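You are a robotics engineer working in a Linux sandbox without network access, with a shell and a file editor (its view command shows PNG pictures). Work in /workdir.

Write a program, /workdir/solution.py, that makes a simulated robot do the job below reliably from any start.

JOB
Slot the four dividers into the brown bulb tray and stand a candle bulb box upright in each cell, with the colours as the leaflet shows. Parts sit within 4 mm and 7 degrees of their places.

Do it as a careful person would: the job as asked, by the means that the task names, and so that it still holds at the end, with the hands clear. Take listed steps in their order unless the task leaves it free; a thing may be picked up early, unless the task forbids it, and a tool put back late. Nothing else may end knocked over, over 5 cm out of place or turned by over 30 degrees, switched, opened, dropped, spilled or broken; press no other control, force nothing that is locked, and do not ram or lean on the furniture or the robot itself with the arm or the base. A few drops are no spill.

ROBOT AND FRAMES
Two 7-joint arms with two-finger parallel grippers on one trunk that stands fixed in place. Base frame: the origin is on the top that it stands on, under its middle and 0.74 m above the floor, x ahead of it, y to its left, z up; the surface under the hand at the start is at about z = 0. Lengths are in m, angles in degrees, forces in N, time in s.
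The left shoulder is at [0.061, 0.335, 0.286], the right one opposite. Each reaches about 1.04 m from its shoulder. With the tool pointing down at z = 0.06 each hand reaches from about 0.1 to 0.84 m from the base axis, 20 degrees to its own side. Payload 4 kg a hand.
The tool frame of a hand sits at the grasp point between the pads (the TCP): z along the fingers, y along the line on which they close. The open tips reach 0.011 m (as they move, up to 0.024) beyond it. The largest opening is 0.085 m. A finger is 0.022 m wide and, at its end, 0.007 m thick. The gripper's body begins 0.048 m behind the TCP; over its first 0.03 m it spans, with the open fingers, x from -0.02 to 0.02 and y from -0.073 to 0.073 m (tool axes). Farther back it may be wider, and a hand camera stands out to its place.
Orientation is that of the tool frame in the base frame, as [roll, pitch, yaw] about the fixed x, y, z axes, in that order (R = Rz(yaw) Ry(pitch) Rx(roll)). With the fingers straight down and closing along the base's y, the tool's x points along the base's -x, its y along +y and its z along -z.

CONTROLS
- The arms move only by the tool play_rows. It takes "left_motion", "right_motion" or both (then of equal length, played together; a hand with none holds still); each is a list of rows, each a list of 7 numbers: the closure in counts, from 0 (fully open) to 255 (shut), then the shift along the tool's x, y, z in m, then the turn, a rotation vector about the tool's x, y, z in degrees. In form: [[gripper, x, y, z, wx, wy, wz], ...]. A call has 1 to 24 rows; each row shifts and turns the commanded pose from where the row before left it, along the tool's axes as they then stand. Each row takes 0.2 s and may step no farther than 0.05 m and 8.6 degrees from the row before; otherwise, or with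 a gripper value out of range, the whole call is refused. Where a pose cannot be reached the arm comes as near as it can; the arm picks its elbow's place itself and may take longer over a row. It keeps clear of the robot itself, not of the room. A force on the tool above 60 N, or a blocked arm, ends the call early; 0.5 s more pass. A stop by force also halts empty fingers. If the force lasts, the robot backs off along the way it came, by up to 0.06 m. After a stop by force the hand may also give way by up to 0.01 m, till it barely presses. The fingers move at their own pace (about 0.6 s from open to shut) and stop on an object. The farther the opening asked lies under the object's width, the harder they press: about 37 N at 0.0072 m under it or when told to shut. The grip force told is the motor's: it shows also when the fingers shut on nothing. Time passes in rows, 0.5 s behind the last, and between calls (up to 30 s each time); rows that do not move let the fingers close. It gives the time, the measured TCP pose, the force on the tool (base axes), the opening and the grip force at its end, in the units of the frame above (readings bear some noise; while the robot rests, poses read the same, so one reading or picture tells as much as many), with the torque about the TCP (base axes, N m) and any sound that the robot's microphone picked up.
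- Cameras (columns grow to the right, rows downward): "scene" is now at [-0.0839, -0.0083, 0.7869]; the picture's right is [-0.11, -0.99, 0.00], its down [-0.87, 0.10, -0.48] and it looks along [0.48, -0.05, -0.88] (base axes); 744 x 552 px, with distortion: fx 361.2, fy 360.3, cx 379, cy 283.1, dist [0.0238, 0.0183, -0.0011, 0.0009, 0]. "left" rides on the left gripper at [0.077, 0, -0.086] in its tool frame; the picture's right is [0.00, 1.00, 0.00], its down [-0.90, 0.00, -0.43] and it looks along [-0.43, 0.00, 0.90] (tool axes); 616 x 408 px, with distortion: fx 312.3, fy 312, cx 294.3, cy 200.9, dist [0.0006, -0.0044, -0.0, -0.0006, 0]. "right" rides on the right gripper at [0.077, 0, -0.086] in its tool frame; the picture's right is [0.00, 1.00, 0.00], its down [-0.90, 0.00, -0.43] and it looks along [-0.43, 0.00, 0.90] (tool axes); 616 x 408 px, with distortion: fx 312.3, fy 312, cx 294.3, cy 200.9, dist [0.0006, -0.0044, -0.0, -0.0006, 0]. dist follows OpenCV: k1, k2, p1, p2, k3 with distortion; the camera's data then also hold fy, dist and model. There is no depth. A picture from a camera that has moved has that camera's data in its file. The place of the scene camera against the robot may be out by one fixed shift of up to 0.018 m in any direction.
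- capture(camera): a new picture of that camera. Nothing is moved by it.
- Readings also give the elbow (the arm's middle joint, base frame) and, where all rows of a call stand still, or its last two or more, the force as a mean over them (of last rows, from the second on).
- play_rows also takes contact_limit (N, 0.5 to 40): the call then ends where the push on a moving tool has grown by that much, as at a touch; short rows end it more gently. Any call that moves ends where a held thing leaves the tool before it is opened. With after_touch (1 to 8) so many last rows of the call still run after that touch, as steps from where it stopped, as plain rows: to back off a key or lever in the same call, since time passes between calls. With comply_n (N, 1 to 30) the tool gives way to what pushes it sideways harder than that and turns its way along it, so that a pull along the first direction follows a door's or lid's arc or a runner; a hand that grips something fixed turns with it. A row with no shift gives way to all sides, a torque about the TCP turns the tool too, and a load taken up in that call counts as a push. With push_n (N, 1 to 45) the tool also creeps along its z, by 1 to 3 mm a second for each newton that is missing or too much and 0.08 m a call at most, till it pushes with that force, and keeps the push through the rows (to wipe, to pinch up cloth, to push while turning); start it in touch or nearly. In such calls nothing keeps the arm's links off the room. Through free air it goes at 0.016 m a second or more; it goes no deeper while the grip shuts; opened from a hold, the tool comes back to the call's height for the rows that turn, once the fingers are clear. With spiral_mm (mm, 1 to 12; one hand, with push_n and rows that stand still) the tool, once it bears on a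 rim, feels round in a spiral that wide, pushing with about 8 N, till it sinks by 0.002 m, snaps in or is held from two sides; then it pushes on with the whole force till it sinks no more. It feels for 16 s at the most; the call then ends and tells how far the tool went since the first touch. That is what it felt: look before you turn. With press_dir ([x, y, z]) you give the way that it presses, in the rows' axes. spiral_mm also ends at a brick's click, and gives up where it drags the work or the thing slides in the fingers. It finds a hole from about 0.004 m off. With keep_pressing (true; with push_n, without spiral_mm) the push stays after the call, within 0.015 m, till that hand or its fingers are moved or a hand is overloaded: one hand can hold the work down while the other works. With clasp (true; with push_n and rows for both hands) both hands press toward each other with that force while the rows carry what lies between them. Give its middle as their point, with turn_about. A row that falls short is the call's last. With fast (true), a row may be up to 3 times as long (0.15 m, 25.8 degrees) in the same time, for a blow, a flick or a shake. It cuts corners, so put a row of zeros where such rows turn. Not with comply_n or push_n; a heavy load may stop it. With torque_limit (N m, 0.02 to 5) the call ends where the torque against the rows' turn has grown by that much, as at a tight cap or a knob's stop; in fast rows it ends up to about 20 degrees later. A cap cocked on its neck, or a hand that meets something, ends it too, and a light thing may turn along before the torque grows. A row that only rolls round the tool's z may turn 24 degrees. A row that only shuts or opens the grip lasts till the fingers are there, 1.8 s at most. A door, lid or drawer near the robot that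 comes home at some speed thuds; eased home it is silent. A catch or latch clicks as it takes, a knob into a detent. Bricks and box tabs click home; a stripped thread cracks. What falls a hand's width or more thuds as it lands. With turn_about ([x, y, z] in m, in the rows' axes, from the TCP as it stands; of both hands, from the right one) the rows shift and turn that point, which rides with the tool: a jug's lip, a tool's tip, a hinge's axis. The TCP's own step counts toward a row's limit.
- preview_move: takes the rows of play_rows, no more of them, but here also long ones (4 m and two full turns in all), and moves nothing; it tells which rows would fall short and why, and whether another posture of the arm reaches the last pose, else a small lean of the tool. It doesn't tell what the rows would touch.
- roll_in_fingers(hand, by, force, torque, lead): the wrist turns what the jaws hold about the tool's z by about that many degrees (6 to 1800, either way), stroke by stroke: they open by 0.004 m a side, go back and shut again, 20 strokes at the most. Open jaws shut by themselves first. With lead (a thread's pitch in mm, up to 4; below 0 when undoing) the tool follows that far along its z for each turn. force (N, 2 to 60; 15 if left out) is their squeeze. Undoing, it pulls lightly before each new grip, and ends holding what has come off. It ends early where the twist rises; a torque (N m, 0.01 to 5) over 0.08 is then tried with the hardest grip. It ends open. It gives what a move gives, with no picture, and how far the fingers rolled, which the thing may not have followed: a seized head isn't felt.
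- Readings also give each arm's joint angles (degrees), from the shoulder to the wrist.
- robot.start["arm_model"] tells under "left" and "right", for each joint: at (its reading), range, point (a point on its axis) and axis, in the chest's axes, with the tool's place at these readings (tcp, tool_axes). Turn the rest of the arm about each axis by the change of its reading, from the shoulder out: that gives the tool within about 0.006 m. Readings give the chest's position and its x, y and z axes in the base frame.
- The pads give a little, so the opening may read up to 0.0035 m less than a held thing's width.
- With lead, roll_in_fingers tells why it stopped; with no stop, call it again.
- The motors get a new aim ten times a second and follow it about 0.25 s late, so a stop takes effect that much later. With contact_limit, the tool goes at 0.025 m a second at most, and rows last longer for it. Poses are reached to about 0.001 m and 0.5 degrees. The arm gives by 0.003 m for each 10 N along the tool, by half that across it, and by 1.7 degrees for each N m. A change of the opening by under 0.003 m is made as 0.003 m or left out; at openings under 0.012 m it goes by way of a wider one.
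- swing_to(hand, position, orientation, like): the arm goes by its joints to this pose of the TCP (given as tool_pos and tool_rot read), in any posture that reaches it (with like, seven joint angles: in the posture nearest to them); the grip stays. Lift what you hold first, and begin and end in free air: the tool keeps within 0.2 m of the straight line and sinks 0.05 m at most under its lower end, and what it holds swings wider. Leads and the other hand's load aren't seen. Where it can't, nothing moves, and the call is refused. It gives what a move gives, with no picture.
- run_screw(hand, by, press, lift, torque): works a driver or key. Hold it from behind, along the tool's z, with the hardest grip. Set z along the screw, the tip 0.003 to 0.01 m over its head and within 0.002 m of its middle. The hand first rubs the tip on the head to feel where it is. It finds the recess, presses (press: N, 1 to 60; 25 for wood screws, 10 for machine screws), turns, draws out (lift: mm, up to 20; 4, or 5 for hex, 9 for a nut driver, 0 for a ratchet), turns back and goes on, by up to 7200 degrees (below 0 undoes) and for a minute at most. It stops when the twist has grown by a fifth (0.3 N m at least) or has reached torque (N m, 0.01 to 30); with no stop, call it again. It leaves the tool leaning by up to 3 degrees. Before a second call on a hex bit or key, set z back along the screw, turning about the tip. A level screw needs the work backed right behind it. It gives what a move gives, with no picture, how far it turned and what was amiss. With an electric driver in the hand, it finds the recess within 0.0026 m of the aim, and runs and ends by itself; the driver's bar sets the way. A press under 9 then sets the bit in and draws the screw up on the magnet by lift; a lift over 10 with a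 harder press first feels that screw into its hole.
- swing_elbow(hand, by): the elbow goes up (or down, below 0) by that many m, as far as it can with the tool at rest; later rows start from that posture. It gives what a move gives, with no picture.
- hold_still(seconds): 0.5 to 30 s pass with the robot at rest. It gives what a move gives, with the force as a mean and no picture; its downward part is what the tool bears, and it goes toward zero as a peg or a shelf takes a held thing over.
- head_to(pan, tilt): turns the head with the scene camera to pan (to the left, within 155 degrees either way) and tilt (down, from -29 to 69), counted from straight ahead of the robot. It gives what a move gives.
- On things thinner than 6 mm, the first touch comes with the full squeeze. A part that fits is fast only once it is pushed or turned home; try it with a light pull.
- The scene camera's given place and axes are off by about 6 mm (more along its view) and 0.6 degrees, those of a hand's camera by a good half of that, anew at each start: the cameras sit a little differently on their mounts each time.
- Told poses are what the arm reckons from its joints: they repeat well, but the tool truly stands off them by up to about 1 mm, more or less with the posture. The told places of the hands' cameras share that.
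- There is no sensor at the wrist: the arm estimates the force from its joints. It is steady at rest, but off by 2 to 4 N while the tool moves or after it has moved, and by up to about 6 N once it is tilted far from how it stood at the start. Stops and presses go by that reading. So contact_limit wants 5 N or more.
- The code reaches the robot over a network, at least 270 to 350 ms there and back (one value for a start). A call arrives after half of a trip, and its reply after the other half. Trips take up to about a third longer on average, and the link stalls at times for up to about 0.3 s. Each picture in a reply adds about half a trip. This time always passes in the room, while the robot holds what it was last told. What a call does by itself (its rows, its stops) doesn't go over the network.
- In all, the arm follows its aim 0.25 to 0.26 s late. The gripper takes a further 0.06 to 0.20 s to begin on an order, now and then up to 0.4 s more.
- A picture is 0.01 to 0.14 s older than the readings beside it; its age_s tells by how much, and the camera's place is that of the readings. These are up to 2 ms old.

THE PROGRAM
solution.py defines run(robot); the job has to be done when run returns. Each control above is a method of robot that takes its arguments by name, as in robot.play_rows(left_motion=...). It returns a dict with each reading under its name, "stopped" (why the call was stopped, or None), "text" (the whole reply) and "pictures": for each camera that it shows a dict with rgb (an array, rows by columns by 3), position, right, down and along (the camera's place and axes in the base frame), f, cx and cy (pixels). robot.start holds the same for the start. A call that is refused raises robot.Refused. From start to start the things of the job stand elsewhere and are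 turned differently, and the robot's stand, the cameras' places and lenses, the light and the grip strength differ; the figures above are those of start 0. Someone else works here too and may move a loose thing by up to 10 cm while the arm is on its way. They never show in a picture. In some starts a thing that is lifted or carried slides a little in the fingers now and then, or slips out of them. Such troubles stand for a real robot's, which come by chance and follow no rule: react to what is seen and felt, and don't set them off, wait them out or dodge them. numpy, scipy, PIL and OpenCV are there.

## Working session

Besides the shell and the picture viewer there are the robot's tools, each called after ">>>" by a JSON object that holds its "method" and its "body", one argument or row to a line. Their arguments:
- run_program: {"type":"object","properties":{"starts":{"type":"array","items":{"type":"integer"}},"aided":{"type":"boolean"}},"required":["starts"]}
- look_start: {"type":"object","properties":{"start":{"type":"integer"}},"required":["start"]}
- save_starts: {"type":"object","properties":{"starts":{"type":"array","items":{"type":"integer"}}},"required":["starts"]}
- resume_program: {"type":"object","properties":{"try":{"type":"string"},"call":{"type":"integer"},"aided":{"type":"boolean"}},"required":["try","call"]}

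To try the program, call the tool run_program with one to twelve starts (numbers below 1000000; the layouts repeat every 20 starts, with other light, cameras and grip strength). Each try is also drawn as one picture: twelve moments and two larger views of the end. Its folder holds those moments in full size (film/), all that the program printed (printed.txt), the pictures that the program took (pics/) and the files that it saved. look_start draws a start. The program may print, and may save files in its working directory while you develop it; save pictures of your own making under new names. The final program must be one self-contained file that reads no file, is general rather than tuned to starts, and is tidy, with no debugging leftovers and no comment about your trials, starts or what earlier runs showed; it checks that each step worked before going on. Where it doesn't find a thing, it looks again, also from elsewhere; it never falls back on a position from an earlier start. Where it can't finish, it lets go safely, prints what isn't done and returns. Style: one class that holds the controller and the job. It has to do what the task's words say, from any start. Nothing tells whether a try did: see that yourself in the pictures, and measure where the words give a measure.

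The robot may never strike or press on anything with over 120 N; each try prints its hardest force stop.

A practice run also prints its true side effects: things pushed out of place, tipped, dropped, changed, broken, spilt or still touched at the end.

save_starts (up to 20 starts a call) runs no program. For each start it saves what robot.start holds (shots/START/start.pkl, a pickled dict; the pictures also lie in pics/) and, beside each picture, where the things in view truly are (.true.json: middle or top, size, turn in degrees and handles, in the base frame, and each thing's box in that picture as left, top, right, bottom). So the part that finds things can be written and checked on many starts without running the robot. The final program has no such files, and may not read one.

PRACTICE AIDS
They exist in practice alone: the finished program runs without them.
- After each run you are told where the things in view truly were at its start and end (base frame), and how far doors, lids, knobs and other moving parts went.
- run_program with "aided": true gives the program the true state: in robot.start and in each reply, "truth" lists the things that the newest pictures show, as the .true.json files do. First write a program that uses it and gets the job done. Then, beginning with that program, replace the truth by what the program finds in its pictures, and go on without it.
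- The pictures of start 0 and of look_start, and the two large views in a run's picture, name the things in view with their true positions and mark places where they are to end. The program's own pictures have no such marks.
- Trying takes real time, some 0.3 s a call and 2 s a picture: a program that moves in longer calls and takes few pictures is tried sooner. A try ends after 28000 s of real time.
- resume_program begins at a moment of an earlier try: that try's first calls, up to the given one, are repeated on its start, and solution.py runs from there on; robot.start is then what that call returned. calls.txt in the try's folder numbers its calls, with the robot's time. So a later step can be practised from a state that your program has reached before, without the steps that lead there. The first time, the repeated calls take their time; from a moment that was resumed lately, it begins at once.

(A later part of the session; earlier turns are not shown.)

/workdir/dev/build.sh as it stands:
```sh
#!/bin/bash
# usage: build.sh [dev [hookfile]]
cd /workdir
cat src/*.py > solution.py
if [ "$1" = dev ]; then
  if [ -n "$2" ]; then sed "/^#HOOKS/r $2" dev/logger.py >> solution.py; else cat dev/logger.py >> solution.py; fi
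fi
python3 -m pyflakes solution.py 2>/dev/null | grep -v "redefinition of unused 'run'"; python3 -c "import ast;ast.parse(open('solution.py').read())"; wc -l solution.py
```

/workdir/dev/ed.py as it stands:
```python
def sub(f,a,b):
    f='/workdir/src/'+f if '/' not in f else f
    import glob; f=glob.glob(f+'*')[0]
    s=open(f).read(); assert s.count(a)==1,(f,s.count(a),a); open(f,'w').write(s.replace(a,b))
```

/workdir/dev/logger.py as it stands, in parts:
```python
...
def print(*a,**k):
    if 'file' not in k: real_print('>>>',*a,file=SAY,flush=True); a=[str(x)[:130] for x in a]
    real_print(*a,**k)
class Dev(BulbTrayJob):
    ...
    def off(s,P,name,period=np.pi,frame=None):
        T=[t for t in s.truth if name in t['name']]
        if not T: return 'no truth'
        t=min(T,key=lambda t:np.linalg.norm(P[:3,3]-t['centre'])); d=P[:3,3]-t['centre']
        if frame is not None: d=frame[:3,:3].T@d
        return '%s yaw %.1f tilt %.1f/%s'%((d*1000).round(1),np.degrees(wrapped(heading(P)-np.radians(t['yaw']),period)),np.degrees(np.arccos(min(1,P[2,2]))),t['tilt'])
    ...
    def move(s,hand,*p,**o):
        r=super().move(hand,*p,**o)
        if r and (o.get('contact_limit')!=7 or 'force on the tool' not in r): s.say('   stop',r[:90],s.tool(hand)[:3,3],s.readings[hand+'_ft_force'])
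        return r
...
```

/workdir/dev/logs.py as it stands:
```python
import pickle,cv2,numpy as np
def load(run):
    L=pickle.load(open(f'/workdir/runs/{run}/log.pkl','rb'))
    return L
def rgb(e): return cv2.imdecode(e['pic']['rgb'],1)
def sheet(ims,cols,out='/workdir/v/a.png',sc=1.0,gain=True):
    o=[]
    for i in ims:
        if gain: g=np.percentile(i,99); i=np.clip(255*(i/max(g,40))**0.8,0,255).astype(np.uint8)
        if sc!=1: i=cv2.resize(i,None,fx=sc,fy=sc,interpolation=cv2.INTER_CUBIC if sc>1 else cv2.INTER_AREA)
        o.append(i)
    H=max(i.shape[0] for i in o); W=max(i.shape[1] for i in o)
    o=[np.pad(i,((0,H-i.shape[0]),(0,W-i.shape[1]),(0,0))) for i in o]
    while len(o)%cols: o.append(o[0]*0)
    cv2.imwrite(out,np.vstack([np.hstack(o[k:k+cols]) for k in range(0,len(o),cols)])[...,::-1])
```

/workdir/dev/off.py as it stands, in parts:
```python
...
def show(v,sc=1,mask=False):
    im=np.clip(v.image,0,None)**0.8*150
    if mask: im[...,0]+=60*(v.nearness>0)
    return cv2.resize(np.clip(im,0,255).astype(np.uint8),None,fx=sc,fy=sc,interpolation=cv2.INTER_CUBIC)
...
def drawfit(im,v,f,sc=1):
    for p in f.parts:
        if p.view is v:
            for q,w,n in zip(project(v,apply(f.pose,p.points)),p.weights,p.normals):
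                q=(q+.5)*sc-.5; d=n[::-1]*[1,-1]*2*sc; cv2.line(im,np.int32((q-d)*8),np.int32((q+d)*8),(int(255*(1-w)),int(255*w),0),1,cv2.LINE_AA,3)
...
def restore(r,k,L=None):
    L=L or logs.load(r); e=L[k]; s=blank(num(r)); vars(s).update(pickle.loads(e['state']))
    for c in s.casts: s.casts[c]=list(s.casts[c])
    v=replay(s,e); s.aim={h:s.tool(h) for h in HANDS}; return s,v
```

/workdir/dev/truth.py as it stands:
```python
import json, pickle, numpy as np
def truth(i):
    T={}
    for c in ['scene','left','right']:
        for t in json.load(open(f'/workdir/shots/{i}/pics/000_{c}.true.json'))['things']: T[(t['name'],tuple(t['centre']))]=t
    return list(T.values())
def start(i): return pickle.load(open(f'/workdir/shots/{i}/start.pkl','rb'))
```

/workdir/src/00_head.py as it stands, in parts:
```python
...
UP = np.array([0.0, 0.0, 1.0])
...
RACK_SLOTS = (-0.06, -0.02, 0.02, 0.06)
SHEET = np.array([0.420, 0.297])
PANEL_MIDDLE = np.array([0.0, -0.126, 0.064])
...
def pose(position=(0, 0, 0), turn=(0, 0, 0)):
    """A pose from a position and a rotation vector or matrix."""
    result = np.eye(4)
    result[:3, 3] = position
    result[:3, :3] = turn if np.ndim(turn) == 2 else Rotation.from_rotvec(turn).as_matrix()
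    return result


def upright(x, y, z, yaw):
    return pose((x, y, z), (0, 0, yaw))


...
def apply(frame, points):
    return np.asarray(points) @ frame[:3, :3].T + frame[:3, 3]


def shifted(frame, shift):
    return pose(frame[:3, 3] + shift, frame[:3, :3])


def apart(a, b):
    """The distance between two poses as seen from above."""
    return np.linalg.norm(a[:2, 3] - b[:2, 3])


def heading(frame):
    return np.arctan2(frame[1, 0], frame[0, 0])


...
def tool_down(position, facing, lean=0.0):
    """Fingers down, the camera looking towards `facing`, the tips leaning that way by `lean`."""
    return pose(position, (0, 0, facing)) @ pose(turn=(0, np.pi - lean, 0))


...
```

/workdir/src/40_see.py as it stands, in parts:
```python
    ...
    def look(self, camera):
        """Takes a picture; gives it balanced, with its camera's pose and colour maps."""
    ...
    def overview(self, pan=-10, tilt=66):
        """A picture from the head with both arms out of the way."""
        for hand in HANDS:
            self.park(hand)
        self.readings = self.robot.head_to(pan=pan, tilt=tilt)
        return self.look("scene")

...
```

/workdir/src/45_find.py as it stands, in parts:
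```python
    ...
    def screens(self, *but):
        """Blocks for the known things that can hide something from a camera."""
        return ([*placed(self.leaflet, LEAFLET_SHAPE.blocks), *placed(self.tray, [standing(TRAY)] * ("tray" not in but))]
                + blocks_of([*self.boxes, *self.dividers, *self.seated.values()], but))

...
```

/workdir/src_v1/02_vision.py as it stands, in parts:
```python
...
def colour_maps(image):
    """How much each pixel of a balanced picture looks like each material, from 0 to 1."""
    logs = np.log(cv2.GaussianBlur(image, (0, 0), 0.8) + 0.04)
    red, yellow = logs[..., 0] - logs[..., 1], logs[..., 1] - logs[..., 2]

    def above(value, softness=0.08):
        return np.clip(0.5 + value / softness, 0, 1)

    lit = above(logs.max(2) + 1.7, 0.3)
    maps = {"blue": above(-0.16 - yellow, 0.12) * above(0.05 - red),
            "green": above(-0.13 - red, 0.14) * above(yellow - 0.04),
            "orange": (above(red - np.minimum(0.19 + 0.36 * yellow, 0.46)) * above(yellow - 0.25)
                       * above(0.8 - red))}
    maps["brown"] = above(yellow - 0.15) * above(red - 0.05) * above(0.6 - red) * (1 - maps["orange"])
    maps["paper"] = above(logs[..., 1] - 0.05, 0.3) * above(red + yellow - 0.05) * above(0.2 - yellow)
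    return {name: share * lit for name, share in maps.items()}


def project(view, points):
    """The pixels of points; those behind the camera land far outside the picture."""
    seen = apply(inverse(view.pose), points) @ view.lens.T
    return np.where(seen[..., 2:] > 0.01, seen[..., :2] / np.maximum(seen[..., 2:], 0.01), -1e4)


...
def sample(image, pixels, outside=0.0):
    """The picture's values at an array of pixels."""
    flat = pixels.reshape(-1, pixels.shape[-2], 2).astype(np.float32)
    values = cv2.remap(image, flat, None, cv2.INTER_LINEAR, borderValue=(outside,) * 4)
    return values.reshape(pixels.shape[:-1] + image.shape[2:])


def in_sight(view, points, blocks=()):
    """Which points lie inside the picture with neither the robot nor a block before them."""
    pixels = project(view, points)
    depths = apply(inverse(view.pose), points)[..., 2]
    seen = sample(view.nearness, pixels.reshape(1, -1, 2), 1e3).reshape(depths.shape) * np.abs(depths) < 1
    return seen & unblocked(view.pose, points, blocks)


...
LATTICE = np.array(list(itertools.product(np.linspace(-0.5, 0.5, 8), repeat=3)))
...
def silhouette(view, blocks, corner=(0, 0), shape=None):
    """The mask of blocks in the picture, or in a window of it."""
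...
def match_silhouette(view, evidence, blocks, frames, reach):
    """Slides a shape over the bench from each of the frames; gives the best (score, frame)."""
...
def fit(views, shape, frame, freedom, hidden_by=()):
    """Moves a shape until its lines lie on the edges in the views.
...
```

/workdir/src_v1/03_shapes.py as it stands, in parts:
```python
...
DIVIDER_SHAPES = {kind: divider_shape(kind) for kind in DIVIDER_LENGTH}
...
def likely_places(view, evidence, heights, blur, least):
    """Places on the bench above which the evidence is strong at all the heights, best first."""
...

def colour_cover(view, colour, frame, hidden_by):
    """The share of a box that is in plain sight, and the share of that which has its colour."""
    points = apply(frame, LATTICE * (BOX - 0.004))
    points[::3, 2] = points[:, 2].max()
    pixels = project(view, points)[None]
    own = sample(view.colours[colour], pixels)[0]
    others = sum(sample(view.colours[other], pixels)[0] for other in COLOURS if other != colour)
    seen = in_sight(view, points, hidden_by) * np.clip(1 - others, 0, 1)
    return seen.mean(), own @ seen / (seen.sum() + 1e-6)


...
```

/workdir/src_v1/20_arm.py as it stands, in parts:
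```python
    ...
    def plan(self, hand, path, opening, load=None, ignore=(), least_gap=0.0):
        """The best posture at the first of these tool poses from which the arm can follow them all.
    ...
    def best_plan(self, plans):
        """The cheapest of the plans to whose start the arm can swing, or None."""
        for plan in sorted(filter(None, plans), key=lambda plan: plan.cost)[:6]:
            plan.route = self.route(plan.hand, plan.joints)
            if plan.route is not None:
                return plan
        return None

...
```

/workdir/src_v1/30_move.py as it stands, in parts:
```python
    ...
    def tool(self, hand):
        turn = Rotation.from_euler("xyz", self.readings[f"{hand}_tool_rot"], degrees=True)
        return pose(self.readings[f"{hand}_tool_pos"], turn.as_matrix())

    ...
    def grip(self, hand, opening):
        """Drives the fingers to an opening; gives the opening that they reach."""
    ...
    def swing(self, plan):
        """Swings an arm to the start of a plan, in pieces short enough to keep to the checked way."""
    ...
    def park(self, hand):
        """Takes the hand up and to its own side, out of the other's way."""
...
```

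```bash
cd /workdir; grep -n -B8 -A6 "left the tool" runs/005_start0/printed.txt | cut -c1-200; grep -n -B5 "left the tool" runs/008_start6/printed.txt | cut -c1-200 | head -12
```

```text
125-right joints allow a turn about the tool's z of: [160.0, -200.0]
126-chest position: [-0.0001, 0.0, 0.2858]
127-chest axes: [[1.0, 0.0, 0.0], [0.0, 1.0, 0.0], [0.0, 0.0, 1.0]]
128-head pan, tilt: [-15.0, 62.0]
129-1 2 blue [ 0.268 -0.248  0.05 ]
130-NEW/MOVED {'name': 'blue candle bulb box', 'centre': [0.268, -0.248, 0.05], 'size': [0.038, 0.038, 0.1], 'yaw': 179.0, 'tilt': 0, 'foot_top_z': [0.0, 0.1]}
131-    gripped off(tool,mm) [-0.   0.2 -0. ] [0.268, -0.248, 0.05] 179.0 0 w 0.0376 4.6 t 407.7
132-    lifted off(tool,mm) [ 0.7 -0.6  0.7] [0.269, -0.247, 0.175] 179.0 0 w 0.0376 4.8 t 410.2
133:TROUBLE the right arm stopped: stopped (right hand): the held thing left the tool; the commanded pose is now the measured one 0.8, 63.4, -52.5]
134-right_elbow: [0.159, -0.2209, 0.68]
135-chest position: [-0.0001, 0.0, 0.2858]
136-chest axes: [[1.0, 0.0, 0.0], [0.0, 1.0, 0.0], [0.0, 0.0, 1.0]]
137-head pan, tilt: [-15.0, 62.0]
138-heard: crack, thud
139:stopped (right hand): the held thing left the tool; the commanded pose is now the measured one
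140-NEW/MOVED {'name': 'blue candle bulb box', 'centre': [0.132, 0.015, 0.016], 'size': [0.038, 0.038, 0.1], 'yaw': -68.0, 'tilt': 89, 'foot_top_z': [-0.003, 0.036]}
141-NEW/MOVED {'name': 'green candle bulb box', 'centre': [0.232, -0.028, 0.031], 'size': [0.038, 0.038, 0.1], 'yaw': -88.0, 'tilt': 75, 'foot_top_z': [0.0, 0.063]}
142-real 276.55996012687683
31-    in off(tool,mm) [-0.1 -0.2 -0.2] [0.339, -0.011, 0.042] -180.0 0 w 0.0029 24.9 t 230.4
32-    release ([], 232.3)
33-    placed short divider [0. 0. 0.] -180.0 0
34-short
35-    gripped off(tool,mm) [-0.  -0.2  0. ] [0.26, 0.153, 0.039] -58.0 0 w 0.0029 24.5 t 248.9
36:STOP lift stopped in row 6 (left hand): the held thing left the tool; the commanded pose is now the measured one ([], 251.2)
37-FALLEN {'name': 'short divider', 'centre': [0.286, 0.165, 0.028], 'size': [0.082, 0.003, 0.058], 'yaw': -58.0, 'tilt': 90, 'foot_top_z': [0.026, 0.029]}
38-    lifted off(tool,mm) [ -3.1  28.3 113.8] [0.286, 0.165, 0.028] -58.0 90 w 0.0 24.1 t 251.2
39:TROUBLE stopped in row 6 (left hand): the held thing left the tool; the commanded pose is now the measured one ([], 251.2)
```

```bash
cd /workdir; cat > dev/t2.py <<'E'
exec(open('/workdir/dev/off.py').read())
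ims=[]
for n in (40,42,44,46,50,53):
    r='014_start%d'%n; L=logs.load(r); K=[k for k,e in enumerate(L) if e['tag'].startswith('survey')]
    row=[]
    for k in K[-3:]:
        s,v=restore(r,k,L); im=show(v); m=v.colours['paper']
        im=(im*0.6).astype(np.uint8); im[...,0]+=np.uint8(m*100); ims.append(cv2.resize(im,(560,380)))
        for t in v.truth:
            if 'divider' in t['name'] and t['tilt']>20 and t['centre'][2]<0.1:
                p=project(v,np.array(t['centre'])+[0.008,0.008,0]).round().astype(int); c=np.median(v.image[p[1]-3:p[1]+4,p[0]-3:p[0]+4].reshape(-1,3),0); row.append(np.r_[c[1],np.log(c[0]/c[1]),np.log(c[1]/c[2])].round(2))
    print(n,*row)
logs.sheet(ims,3,gain=False,sc=0.85)
E
python3 dev/t2.py
```

```text
40 [1.12 0.08 0.11] [1.22 0.07 0.1 ] [0.99 0.04 0.09]
42 [1.67 0.04 0.08] [1.59 0.04 0.07] [0.37 0.15 0.3 ]
44 [1.32 0.07 0.1 ] [1.03 0.06 0.11] [0.81 0.18 0.24]
46 [1.06 0.13 0.19] [1.02 0.07 0.1 ] [0.96 0.2  0.39]
50 [1.23 0.18 0.27] [1.29 0.06 0.09] [1.26 0.05 0.09]
53 [1.34 0.07 0.11] [1.35 0.05 0.08] [1.36 0.05 0.08]
```

View /workdir/v/a.png

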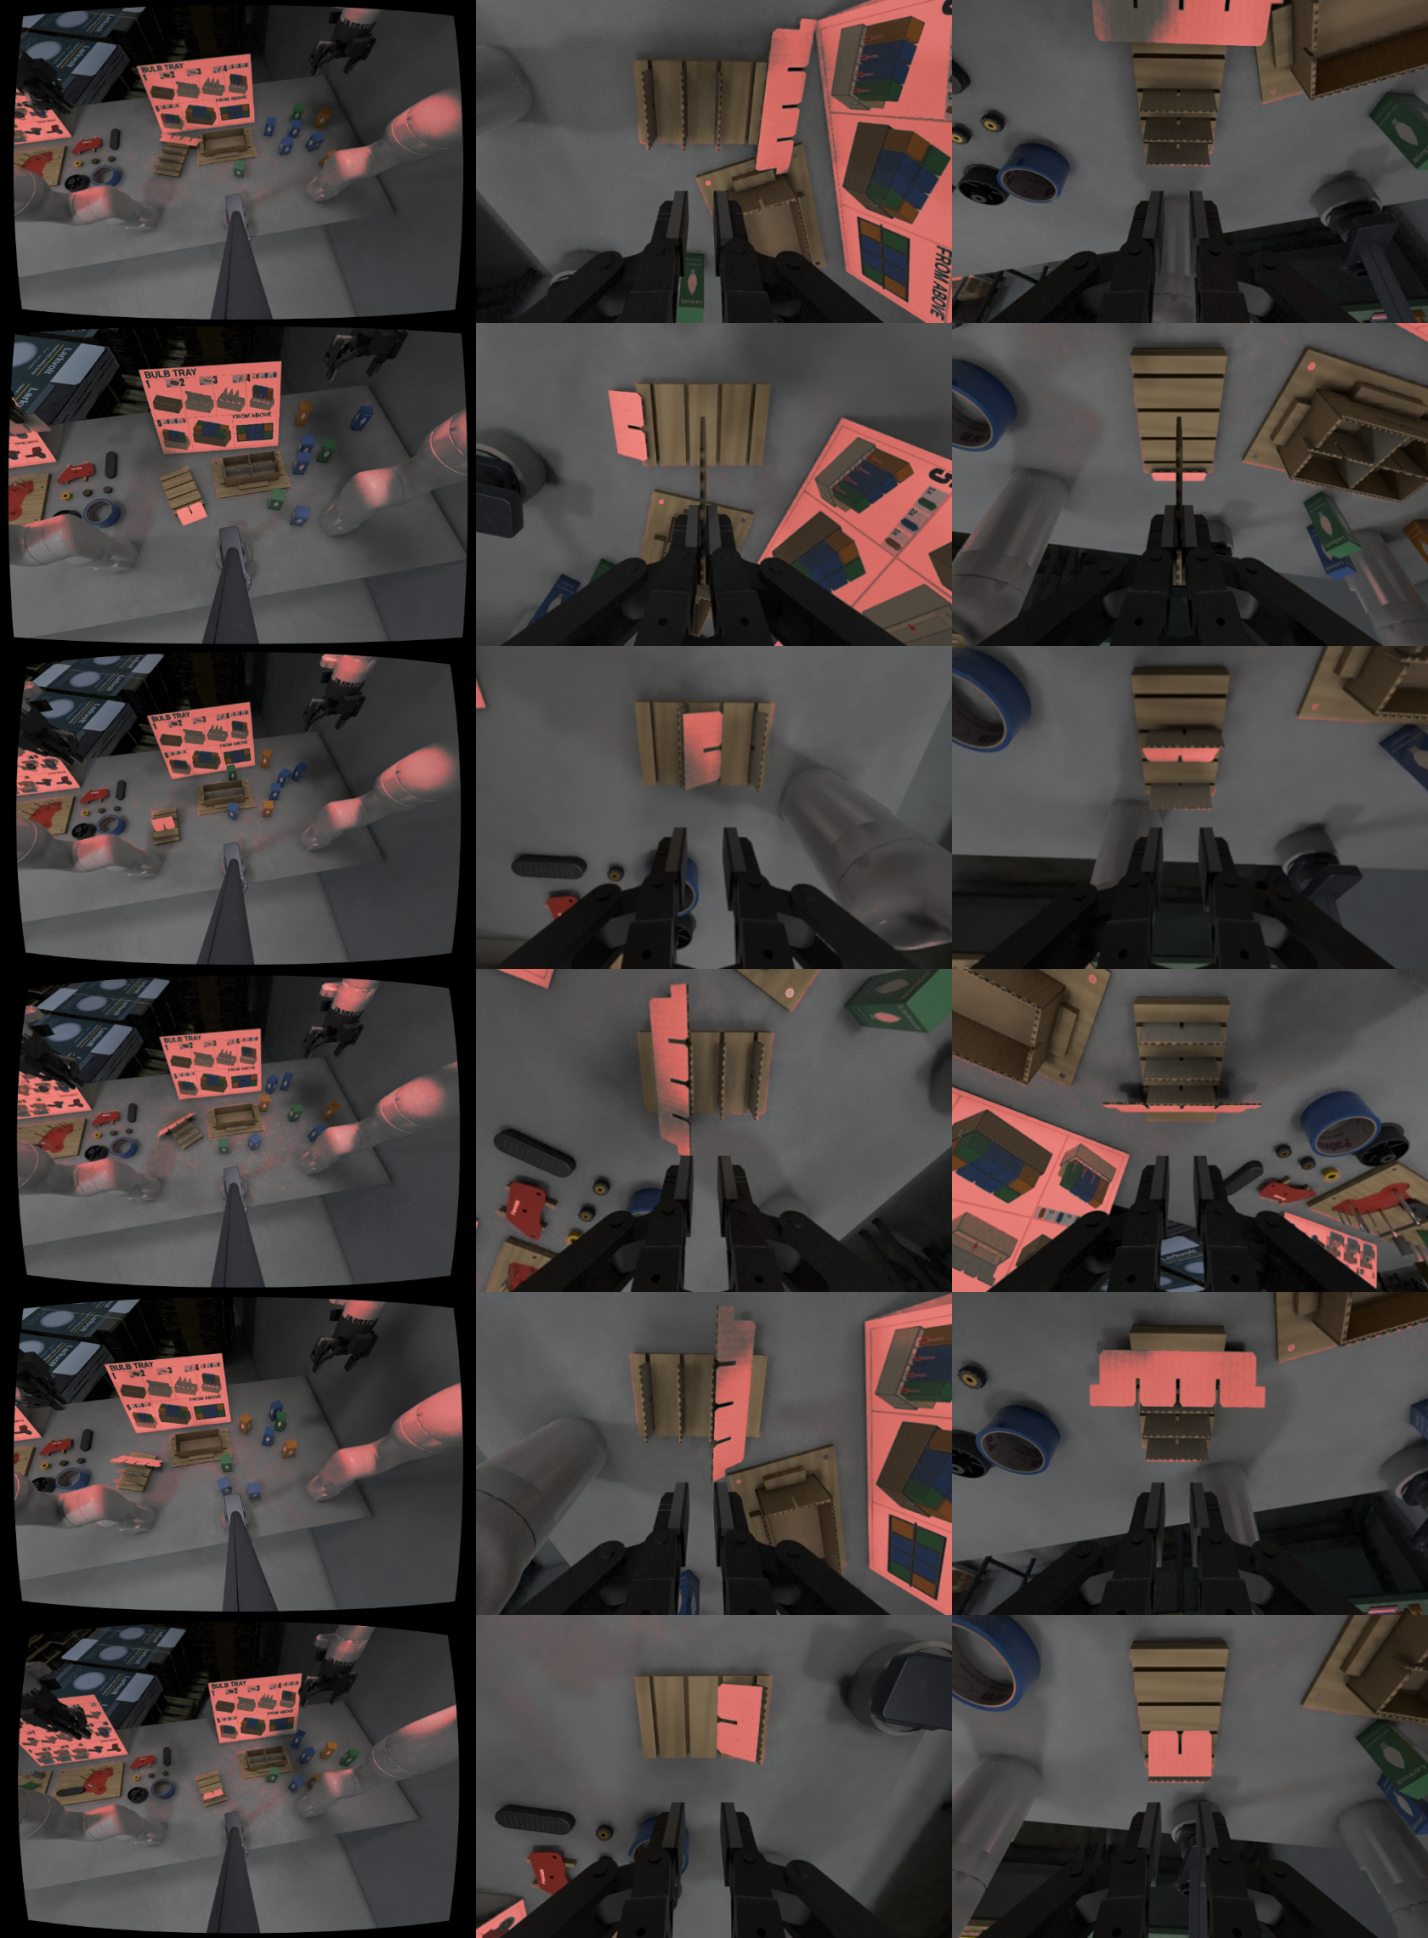

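```bash
cd /workdir; cat > dev/h_pinch.py <<'E'
    def work(s):
        s.readings=dict(s.readings); v=s.overview()
        def get(n): return [t for t in s.truth if n in t['name']]
        t=get('bulb tray')[0]; s.tray=upright(*t['centre'][:2],0,np.radians(t['yaw'])+np.pi/2)
        t=get('tray leaflet')[0]; s.leaflet=upright(*t['centre'][:2],0,np.radians(t['yaw'])+np.pi/2)@pose((-0.0965,0,0))
        t=get('rack')[0]; s.rack=upright(*t['centre'][:2],0,np.radians(t['yaw']))
        def rep(tag):
            s.look('left'); print(tag,s.readings['left_grip_width'],s.readings['left_grasp_force'],s.readings['left_ft_force'],[(t['name'][:12],t['centre'],t['size'],t['tilt']) for t in s.truth if ' divider' in t['name'] and apart(pose(t['centre']),s.tool('left'))<0.03])
        t=get('short divider')[0]; C=upright(*t['centre'],np.radians(t['yaw']))
        goals=[C@tool_down((0,0,0.012),f)@pose((0,0,-0.012)) for f in (np.pi/2,-np.pi/2)]
        p=s.best_plan(s.plan('left',[shifted(g,0.1*UP),g],0.085) for g in goals); s.swing(p)
        print(s.move('left',p.path[1],step=0.01,contact_limit=7)); rep('down')
        for o in (0.081,0.078,0.074,0.0):
            s.grip('left',o); rep('grip %.3f'%o); print([l for l in s.readings['text'].split('\n') if 'heard' in l])
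        s.grip('left',0.085); s.move('left',p.path[0]); s.park('left'); s.overview()
E
dev/build.sh dev dev/h_pinch.py
```

```text
1642 solution.py
```

>>> {"method": "run_program", "body": {
  "starts": [6],
  "aided": true
}}

```text
start 6: the program crashed; ended at 11 s after 5 calls; force stops 0; side effects: none; picture: runs/015_start6/film.png
truly, at the start (base frame, m): long divider middle [0.362, 0.216, 0.039], turned -58.0 degrees; short divider middle [0.26, 0.153, 0.039], turned -58.0 degrees; short divider middle [0.294, 0.174, 0.039], turned -58.0 degrees; short divider middle [0.328, 0.195, 0.039], turned -58.0 degrees; green candle bulb box middle [0.307, -0.329, 0.05], turned 2.0 degrees; blue candle bulb box middle [0.503, -0.266, 0.05], turned 35.0 degrees; blue candle bulb box middle [0.183, -0.39, 0.05], turned 4.0 degrees; orange candle bulb box middle [0.388, -0.202, 0.05], turned -10.0 degrees; orange candle bulb box middle [0.294, -0.498, 0.05], turned -59.0 degrees; blue candle bulb box middle [0.511, -0.344, 0.05], turned 58.0 degrees; blue candle bulb box middle [0.185, -0.115, 0.05], turned -66.0 degrees; green candle bulb box middle [0.187, 0.013, 0.05], turned 173.0 degrees; bulb tray leaflet middle [0.608, -0.011, 0.133], turned -91.0 degrees; divider rack middle [0.311, 0.185, 0.013], turned -58.0 degrees; brown bulb tray middle [0.34, -0.055, 0.04], turned -90.0 degrees; grip shell middle [0.465, 0.424, 0.009], turned 0.0 degrees
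truly, at the end (base frame, m): long divider middle [0.362, 0.216, 0.039], turned -58.0 degrees; short divider middle [0.26, 0.153, 0.039], turned -58.0 degrees; short divider middle [0.294, 0.174, 0.039], turned -58.0 degrees; short divider middle [0.328, 0.195, 0.039], turned -58.0 degrees; green candle bulb box middle [0.307, -0.329, 0.05], turned 2.0 degrees; blue candle bulb box middle [0.503, -0.266, 0.05], turned 35.0 degrees; blue candle bulb box middle [0.183, -0.39, 0.05], turned 4.0 degrees; orange candle bulb box middle [0.388, -0.202, 0.05], turned -10.0 degrees; orange candle bulb box middle [0.294, -0.498, 0.05], turned -59.0 degrees; blue candle bulb box middle [0.511, -0.344, 0.05], turned 58.0 degrees; blue candle bulb box middle [0.185, -0.115, 0.05], turned -66.0 degrees; green candle bulb box middle [0.187, 0.013, 0.05], turned 173.0 degrees; blue tape roll middle [0.262, 0.435, 0.024], turned -90.0 degrees; black thumb nut middle [0.357, 0.431, 0.008], turned -90.0 degrees; black thumb nut middle [0.357, 0.498, 0.008], turned -90.0 degrees; grip shell middle [0.465, 0.424, 0.009], turned 0.0 degrees
cpu 0 pictures 1 clock 9.9
Traceback (most recent call last):
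  File "solution.py", line 1641, in run
    try: j.work()
         ~~~~~~^^
  File "solution.py", line 1627, in work
    t=get('bulb tray')[0]; s.tray=upright(*t['centre'][:2],0,np.radians(t['yaw'])+np.pi/2)
      ~~~~~~~~~~~~~~~~^^^
IndexError: list index out of range
```

```bash
cd /workdir; sed -i "s/s.readings=dict(s.readings); v=s.overview()/T0=s.robot.start['truth']; v=s.overview()/; s/return \[t for t in s.truth if n in t\['name'\]\]/return [t for t in T0+s.truth if n in t['name']]/; s/get('bulb tray')/get('brown bulb')/; /tray leaflet/d" dev/h_pinch.py; sed -i "/get('brown bulb')/d" dev/h_pinch.py; dev/build.sh dev dev/h_pinch.py
```

```text
1640 solution.py
```

>>> {"method": "run_program", "body": {
  "starts": [6],
  "aided": true
}}

```text
start 6: the program ran to its end; ended at 37 s after 22 calls; force stops 0; side effects: none; picture: runs/016_start6/film.png
truly, at the start (base frame, m): long divider middle [0.362, 0.216, 0.039], turned -58.0 degrees; short divider middle [0.26, 0.153, 0.039], turned -58.0 degrees; short divider middle [0.294, 0.174, 0.039], turned -58.0 degrees; short divider middle [0.328, 0.195, 0.039], turned -58.0 degrees; green candle bulb box middle [0.307, -0.329, 0.05], turned 2.0 degrees; blue candle bulb box middle [0.503, -0.266, 0.05], turned 35.0 degrees; blue candle bulb box middle [0.183, -0.39, 0.05], turned 4.0 degrees; orange candle bulb box middle [0.388, -0.202, 0.05], turned -10.0 degrees; orange candle bulb box middle [0.294, -0.498, 0.05], turned -59.0 degrees; blue candle bulb box middle [0.511, -0.344, 0.05], turned 58.0 degrees; blue candle bulb box middle [0.185, -0.115, 0.05], turned -66.0 degrees; green candle bulb box middle [0.187, 0.013, 0.05], turned 173.0 degrees; bulb tray leaflet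 middle [0.608, -0.011, 0.133], turned -91.0 degrees; divider rack middle [0.311, 0.185, 0.013], turned -58.0 degrees; brown bulb tray middle [0.34, -0.055, 0.04], turned -90.0 degrees; grip shell middle [0.465, 0.424, 0.009], turned 0.0 degrees
truly, at the end (base frame, m): long divider middle [0.362, 0.216, 0.039], turned -58.0 degrees; short divider middle [0.26, 0.153, 0.039], turned -58.0 degrees; short divider middle [0.294, 0.174, 0.039], turned -58.0 degrees; short divider middle [0.328, 0.195, 0.039], turned -58.0 degrees; green candle bulb box middle [0.307, -0.329, 0.05], turned 2.0 degrees; blue candle bulb box middle [0.503, -0.266, 0.05], turned 35.0 degrees; blue candle bulb box middle [0.183, -0.39, 0.05], turned 4.0 degrees; orange candle bulb box middle [0.388, -0.202, 0.05], turned -10.0 degrees; orange candle bulb box middle [0.294, -0.498, 0.05], turned -59.0 degrees; blue candle bulb box middle [0.511, -0.344, 0.05], turned 58.0 degrees; blue candle bulb box middle [0.185, -0.115, 0.05], turned -66.0 degrees; green candle bulb box middle [0.187, 0.013, 0.05], turned 173.0 degrees; blue tape roll middle [0.262, 0.435, 0.024], turned -90.0 degrees; black thumb nut middle [0.357, 0.431, 0.008], turned -90.0 degrees; black thumb nut middle [0.357, 0.498, 0.008], turned -90.0 degrees; grip shell middle [0.465, 0.424, 0.009], turned 0.0 degrees
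None
down 0.0853 0.0 [-0.4, -0.5, -1.7] [('short divide', [0.26, 0.153, 0.039], [0.082, 0.003, 0.058], 0)]
grip 0.081 0.0821 1.6 [-0.4, -0.4, -1.6] [('short divide', [0.26, 0.153, 0.039], [0.082, 0.003, 0.058], 0)]
[]
grip 0.078 0.0821 15.9 [-0.4, -0.4, -1.1] [('short divide', [0.26, 0.153, 0.039], [0.082, 0.003, 0.058], 0)]
[]
grip 0.074 0.0821 29.0 [-0.4, -0.5, -1.3] [('short divide', [0.26, 0.153, 0.039], [0.082, 0.003, 0.058], 0)]
[]
grip 0.000 0.0821 28.6 [-0.4, -0.4, -1.2] [('short divide', [0.26, 0.153, 0.039], [0.082, 0.003, 0.058], 0)]
[]
cpu 1 pictures 7 clock 36.0
```

```bash
cd /workdir; rm -rf src_v2; cp -r src src_v2; cat dev/d2.py; python3 - <<'E'
exec(open('/workdir/dev/ed.py').read())
sub('02','''    return {name: share * lit''','''    maps["card"] = above(logs[..., 1] + 0.25, 0.3) * above(red + yellow - 0.07) * above(0.2 - yellow)
    return {name: share * lit''')
sub('03','''def colour_cover(''','''def fit_fallen(views, kind, place, hidden_by):
    """The pose, face up, of the lying or leaning divider that fits the views best near a place."""
    shape, evidence, best = DIVIDER_SHAPES[kind], views[0].colours["card"], None
    for slope, height in RESTING_POSES:
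        frames = [upright(*place[:2], height, yaw) @ pose(turn=(np.pi / 2 - slope, 0, 0))
                  for yaw in np.radians(np.arange(0, 360 if slope else 180, 7.5))]
        start = match_silhouette(views[0], evidence, shape.blocks, frames, 0.05)[1]
        for turn in (0, np.pi):
            found = fit(views, shape, start @ pose(turn=(0, turn, 0)), (0.004, 0.005, 0.004, 0.1, 0.05, 0.05), hidden_by)
            face = apply(found.pose, LATTICE * shape.blocks[0][1] * 0.9)
            seen = [in_sight(view, face, hidden_by) for view in views]
            filled = sum(sample(view.colours["card"], project(view, face)[None])[0] @ shown
                         for view, shown in zip(views, seen)) / (np.sum(seen) + len(face) / 4)
            found.score = found.support * filled * (found.pose[2, 1] > 0.3)
            best = found if best is None or found.score > best.score else best
    return best


def colour_cover(''')
sub('00','''SHEET = np''','''# The slopes and heights at which a fallen divider rests: on the bench, the rack, a neighbour or the tray.
RESTING_POSES = ((0, 0.002), (0.55, 0.018), (0, 0.028), (0.72, 0.044), (0, 0.072))
SHEET = np''')
E
cat > dev/t3.py <<'E'
exec(open('/workdir/dev/off.py').read())
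import time
ims=[]
for n in (40,42,44,46,50,53):
    r='014_start%d'%n; L=logs.load(r); K=[k for k,e in enumerate(L) if e['tag'].startswith('survey')]
    V=[restore(r,k,L) for k in K[-2:]]; s=V[0][0]; V=[v for _,v in V]; s.dividers=[]
    v=V[0]; ev=v.colours['card']*(1-silhouette(v,s.screens()))*(v.nearness==0)
    P=likely_places(v,ev,[0.025],0.015,0.4); print(n,[(t['name'][:5],t['centre'],t['tilt'],t['yaw']) for t in v.truth if 'divider' in t['name'] and t['tilt']>20],P[:,:2].tolist())
    I=[show(v) for v in V]
    for kind in ('long','short'):
        t=time.time(); f=fit_fallen(V,kind,P[0],s.screens()); print('   ',kind,'score %.2f sup %.2f n %d'%(f.score,f.support,f.count),(f.pose[:3,3]*1000).round(1),'tilt %.0f yaw %.1f'%(np.degrees(np.arccos(f.pose[2,2])),np.degrees(heading(f.pose))),'%.1fs'%(time.time()-t))
        if f.score>0.3:
            for im,v in zip(I,V): drawfit(im,v,f)
    ims+=I
logs.sheet(ims,3,gain=False,sc=0.8)
E
python3 dev/t3.py
```

```text
exec(open('/workdir/dev/off.py').read())
import os,time
for d in sorted(glob.glob('/workdir/runs/01*')):
    r=os.path.basename(d); L=logs.load(r)
    for k,e in enumerate(L):
        if not e['tag'].startswith('find_dividers'): continue
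        s,v=restore(r,k,L); s2,v0=restore(r,k-1,L); s.look_at=lambda *a:v; t=time.time(); s.find_dividers('left',v0); t=time.time()-t
        T=[t for t in e['truth'] if 'divider' in t['name'] and 'rack' not in t['name'] and np.linalg.norm(t['centre']-s.rack[:3,3])<0.1]
        o=[]
        for dv in s.dividers:
            u=min(T,key=lambda u:np.linalg.norm(u['centre']-dv.pose[:3,3])); o.append(dv.kind[0]+u['name'][0]+' %.1f'%(1000*np.linalg.norm(u['centre']-dv.pose[:3,3])))
        print(r,k,len(T),o,'%.1fs'%t)
40 [('long ', [0.4, 0.184, 0.02], 112, -111.0)] [[0.3900000000000006, 0.16500000000000103], [0.40500000000000064, 0.20500000000000107]]
    long score 0.69 sup 0.82 n 72 [399.8 183.9  18.6] tilt 111 yaw 68.8 1.1s
    short score 0.49 sup 0.56 n 58 [384.3 143.5  20. ] tilt 68 yaw -110.9 0.6s
42 [('short', [0.163, 0.108, 0.017], 124, -75.0)] [[0.16500000000000042, 0.11000000000000087]]
    long score 0.09 sup 0.26 n 98 [175.   65.9  13.7] tilt 120 yaw -75.5 1.1s
    short score 0.54 sup 0.70 n 43 [163.2 108.7  16.1] tilt 123 yaw -75.5 0.7s
44 [('short', [0.224, 0.26, 0.043], 49, -87.0)] [[0.22500000000000048, 0.2750000000000009]]
    long score 0.16 sup 0.38 n 95 [221.8 304.   43.2] tilt 130 yaw -87.2 1.2s
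    short score 0.60 sup 0.71 n 67 [224.  259.9  43.9] tilt 50 yaw 93.0 0.7s
46 [('long ', [0.343, 0.206, 0.044], 49, -58.0)] [[0.3550000000000006, 0.19000000000000095], [0.3750000000000006, 0.1550000000000008], [0.33000000000000057, 0.23000000000000098]]
    long score 0.49 sup 0.60 n 113 [342.7 205.   44.5] tilt 49 yaw -58.7 1.1s
    short score 0.54 sup 0.65 n 50 [365.3 167.5  45.4] tilt 131 yaw 121.2 0.7s
50 [('long ', [0.295, 0.334, 0.044], 49, -109.0)] [[0.28500000000000053, 0.30000000000000104], [0.30000000000000054, 0.3450000000000012], [0.31500000000000056, 0.3900000000000011]]
    long score 0.58 sup 0.66 n 124 [293.9 334.   43. ] tilt 50 yaw -108.7 1.3s
    short score 0.57 sup 0.65 n 62 [280.3 293.   43.5] tilt 130 yaw 71.7 0.7s
53 [('short', [0.187, 0.065, 0.044], 49, -80.0)] [[0.18000000000000044, 0.08000000000000085], [0.5800000000000007, 0.5350000000000011]]
    long score 0.17 sup 0.37 n 121 [179.1 108.5  43.5] tilt 132 yaw 101.1 1.2s
    short score 0.64 sup 0.72 n 71 [187.5  65.2  45.1] tilt 49 yaw -80.6 0.7s
```

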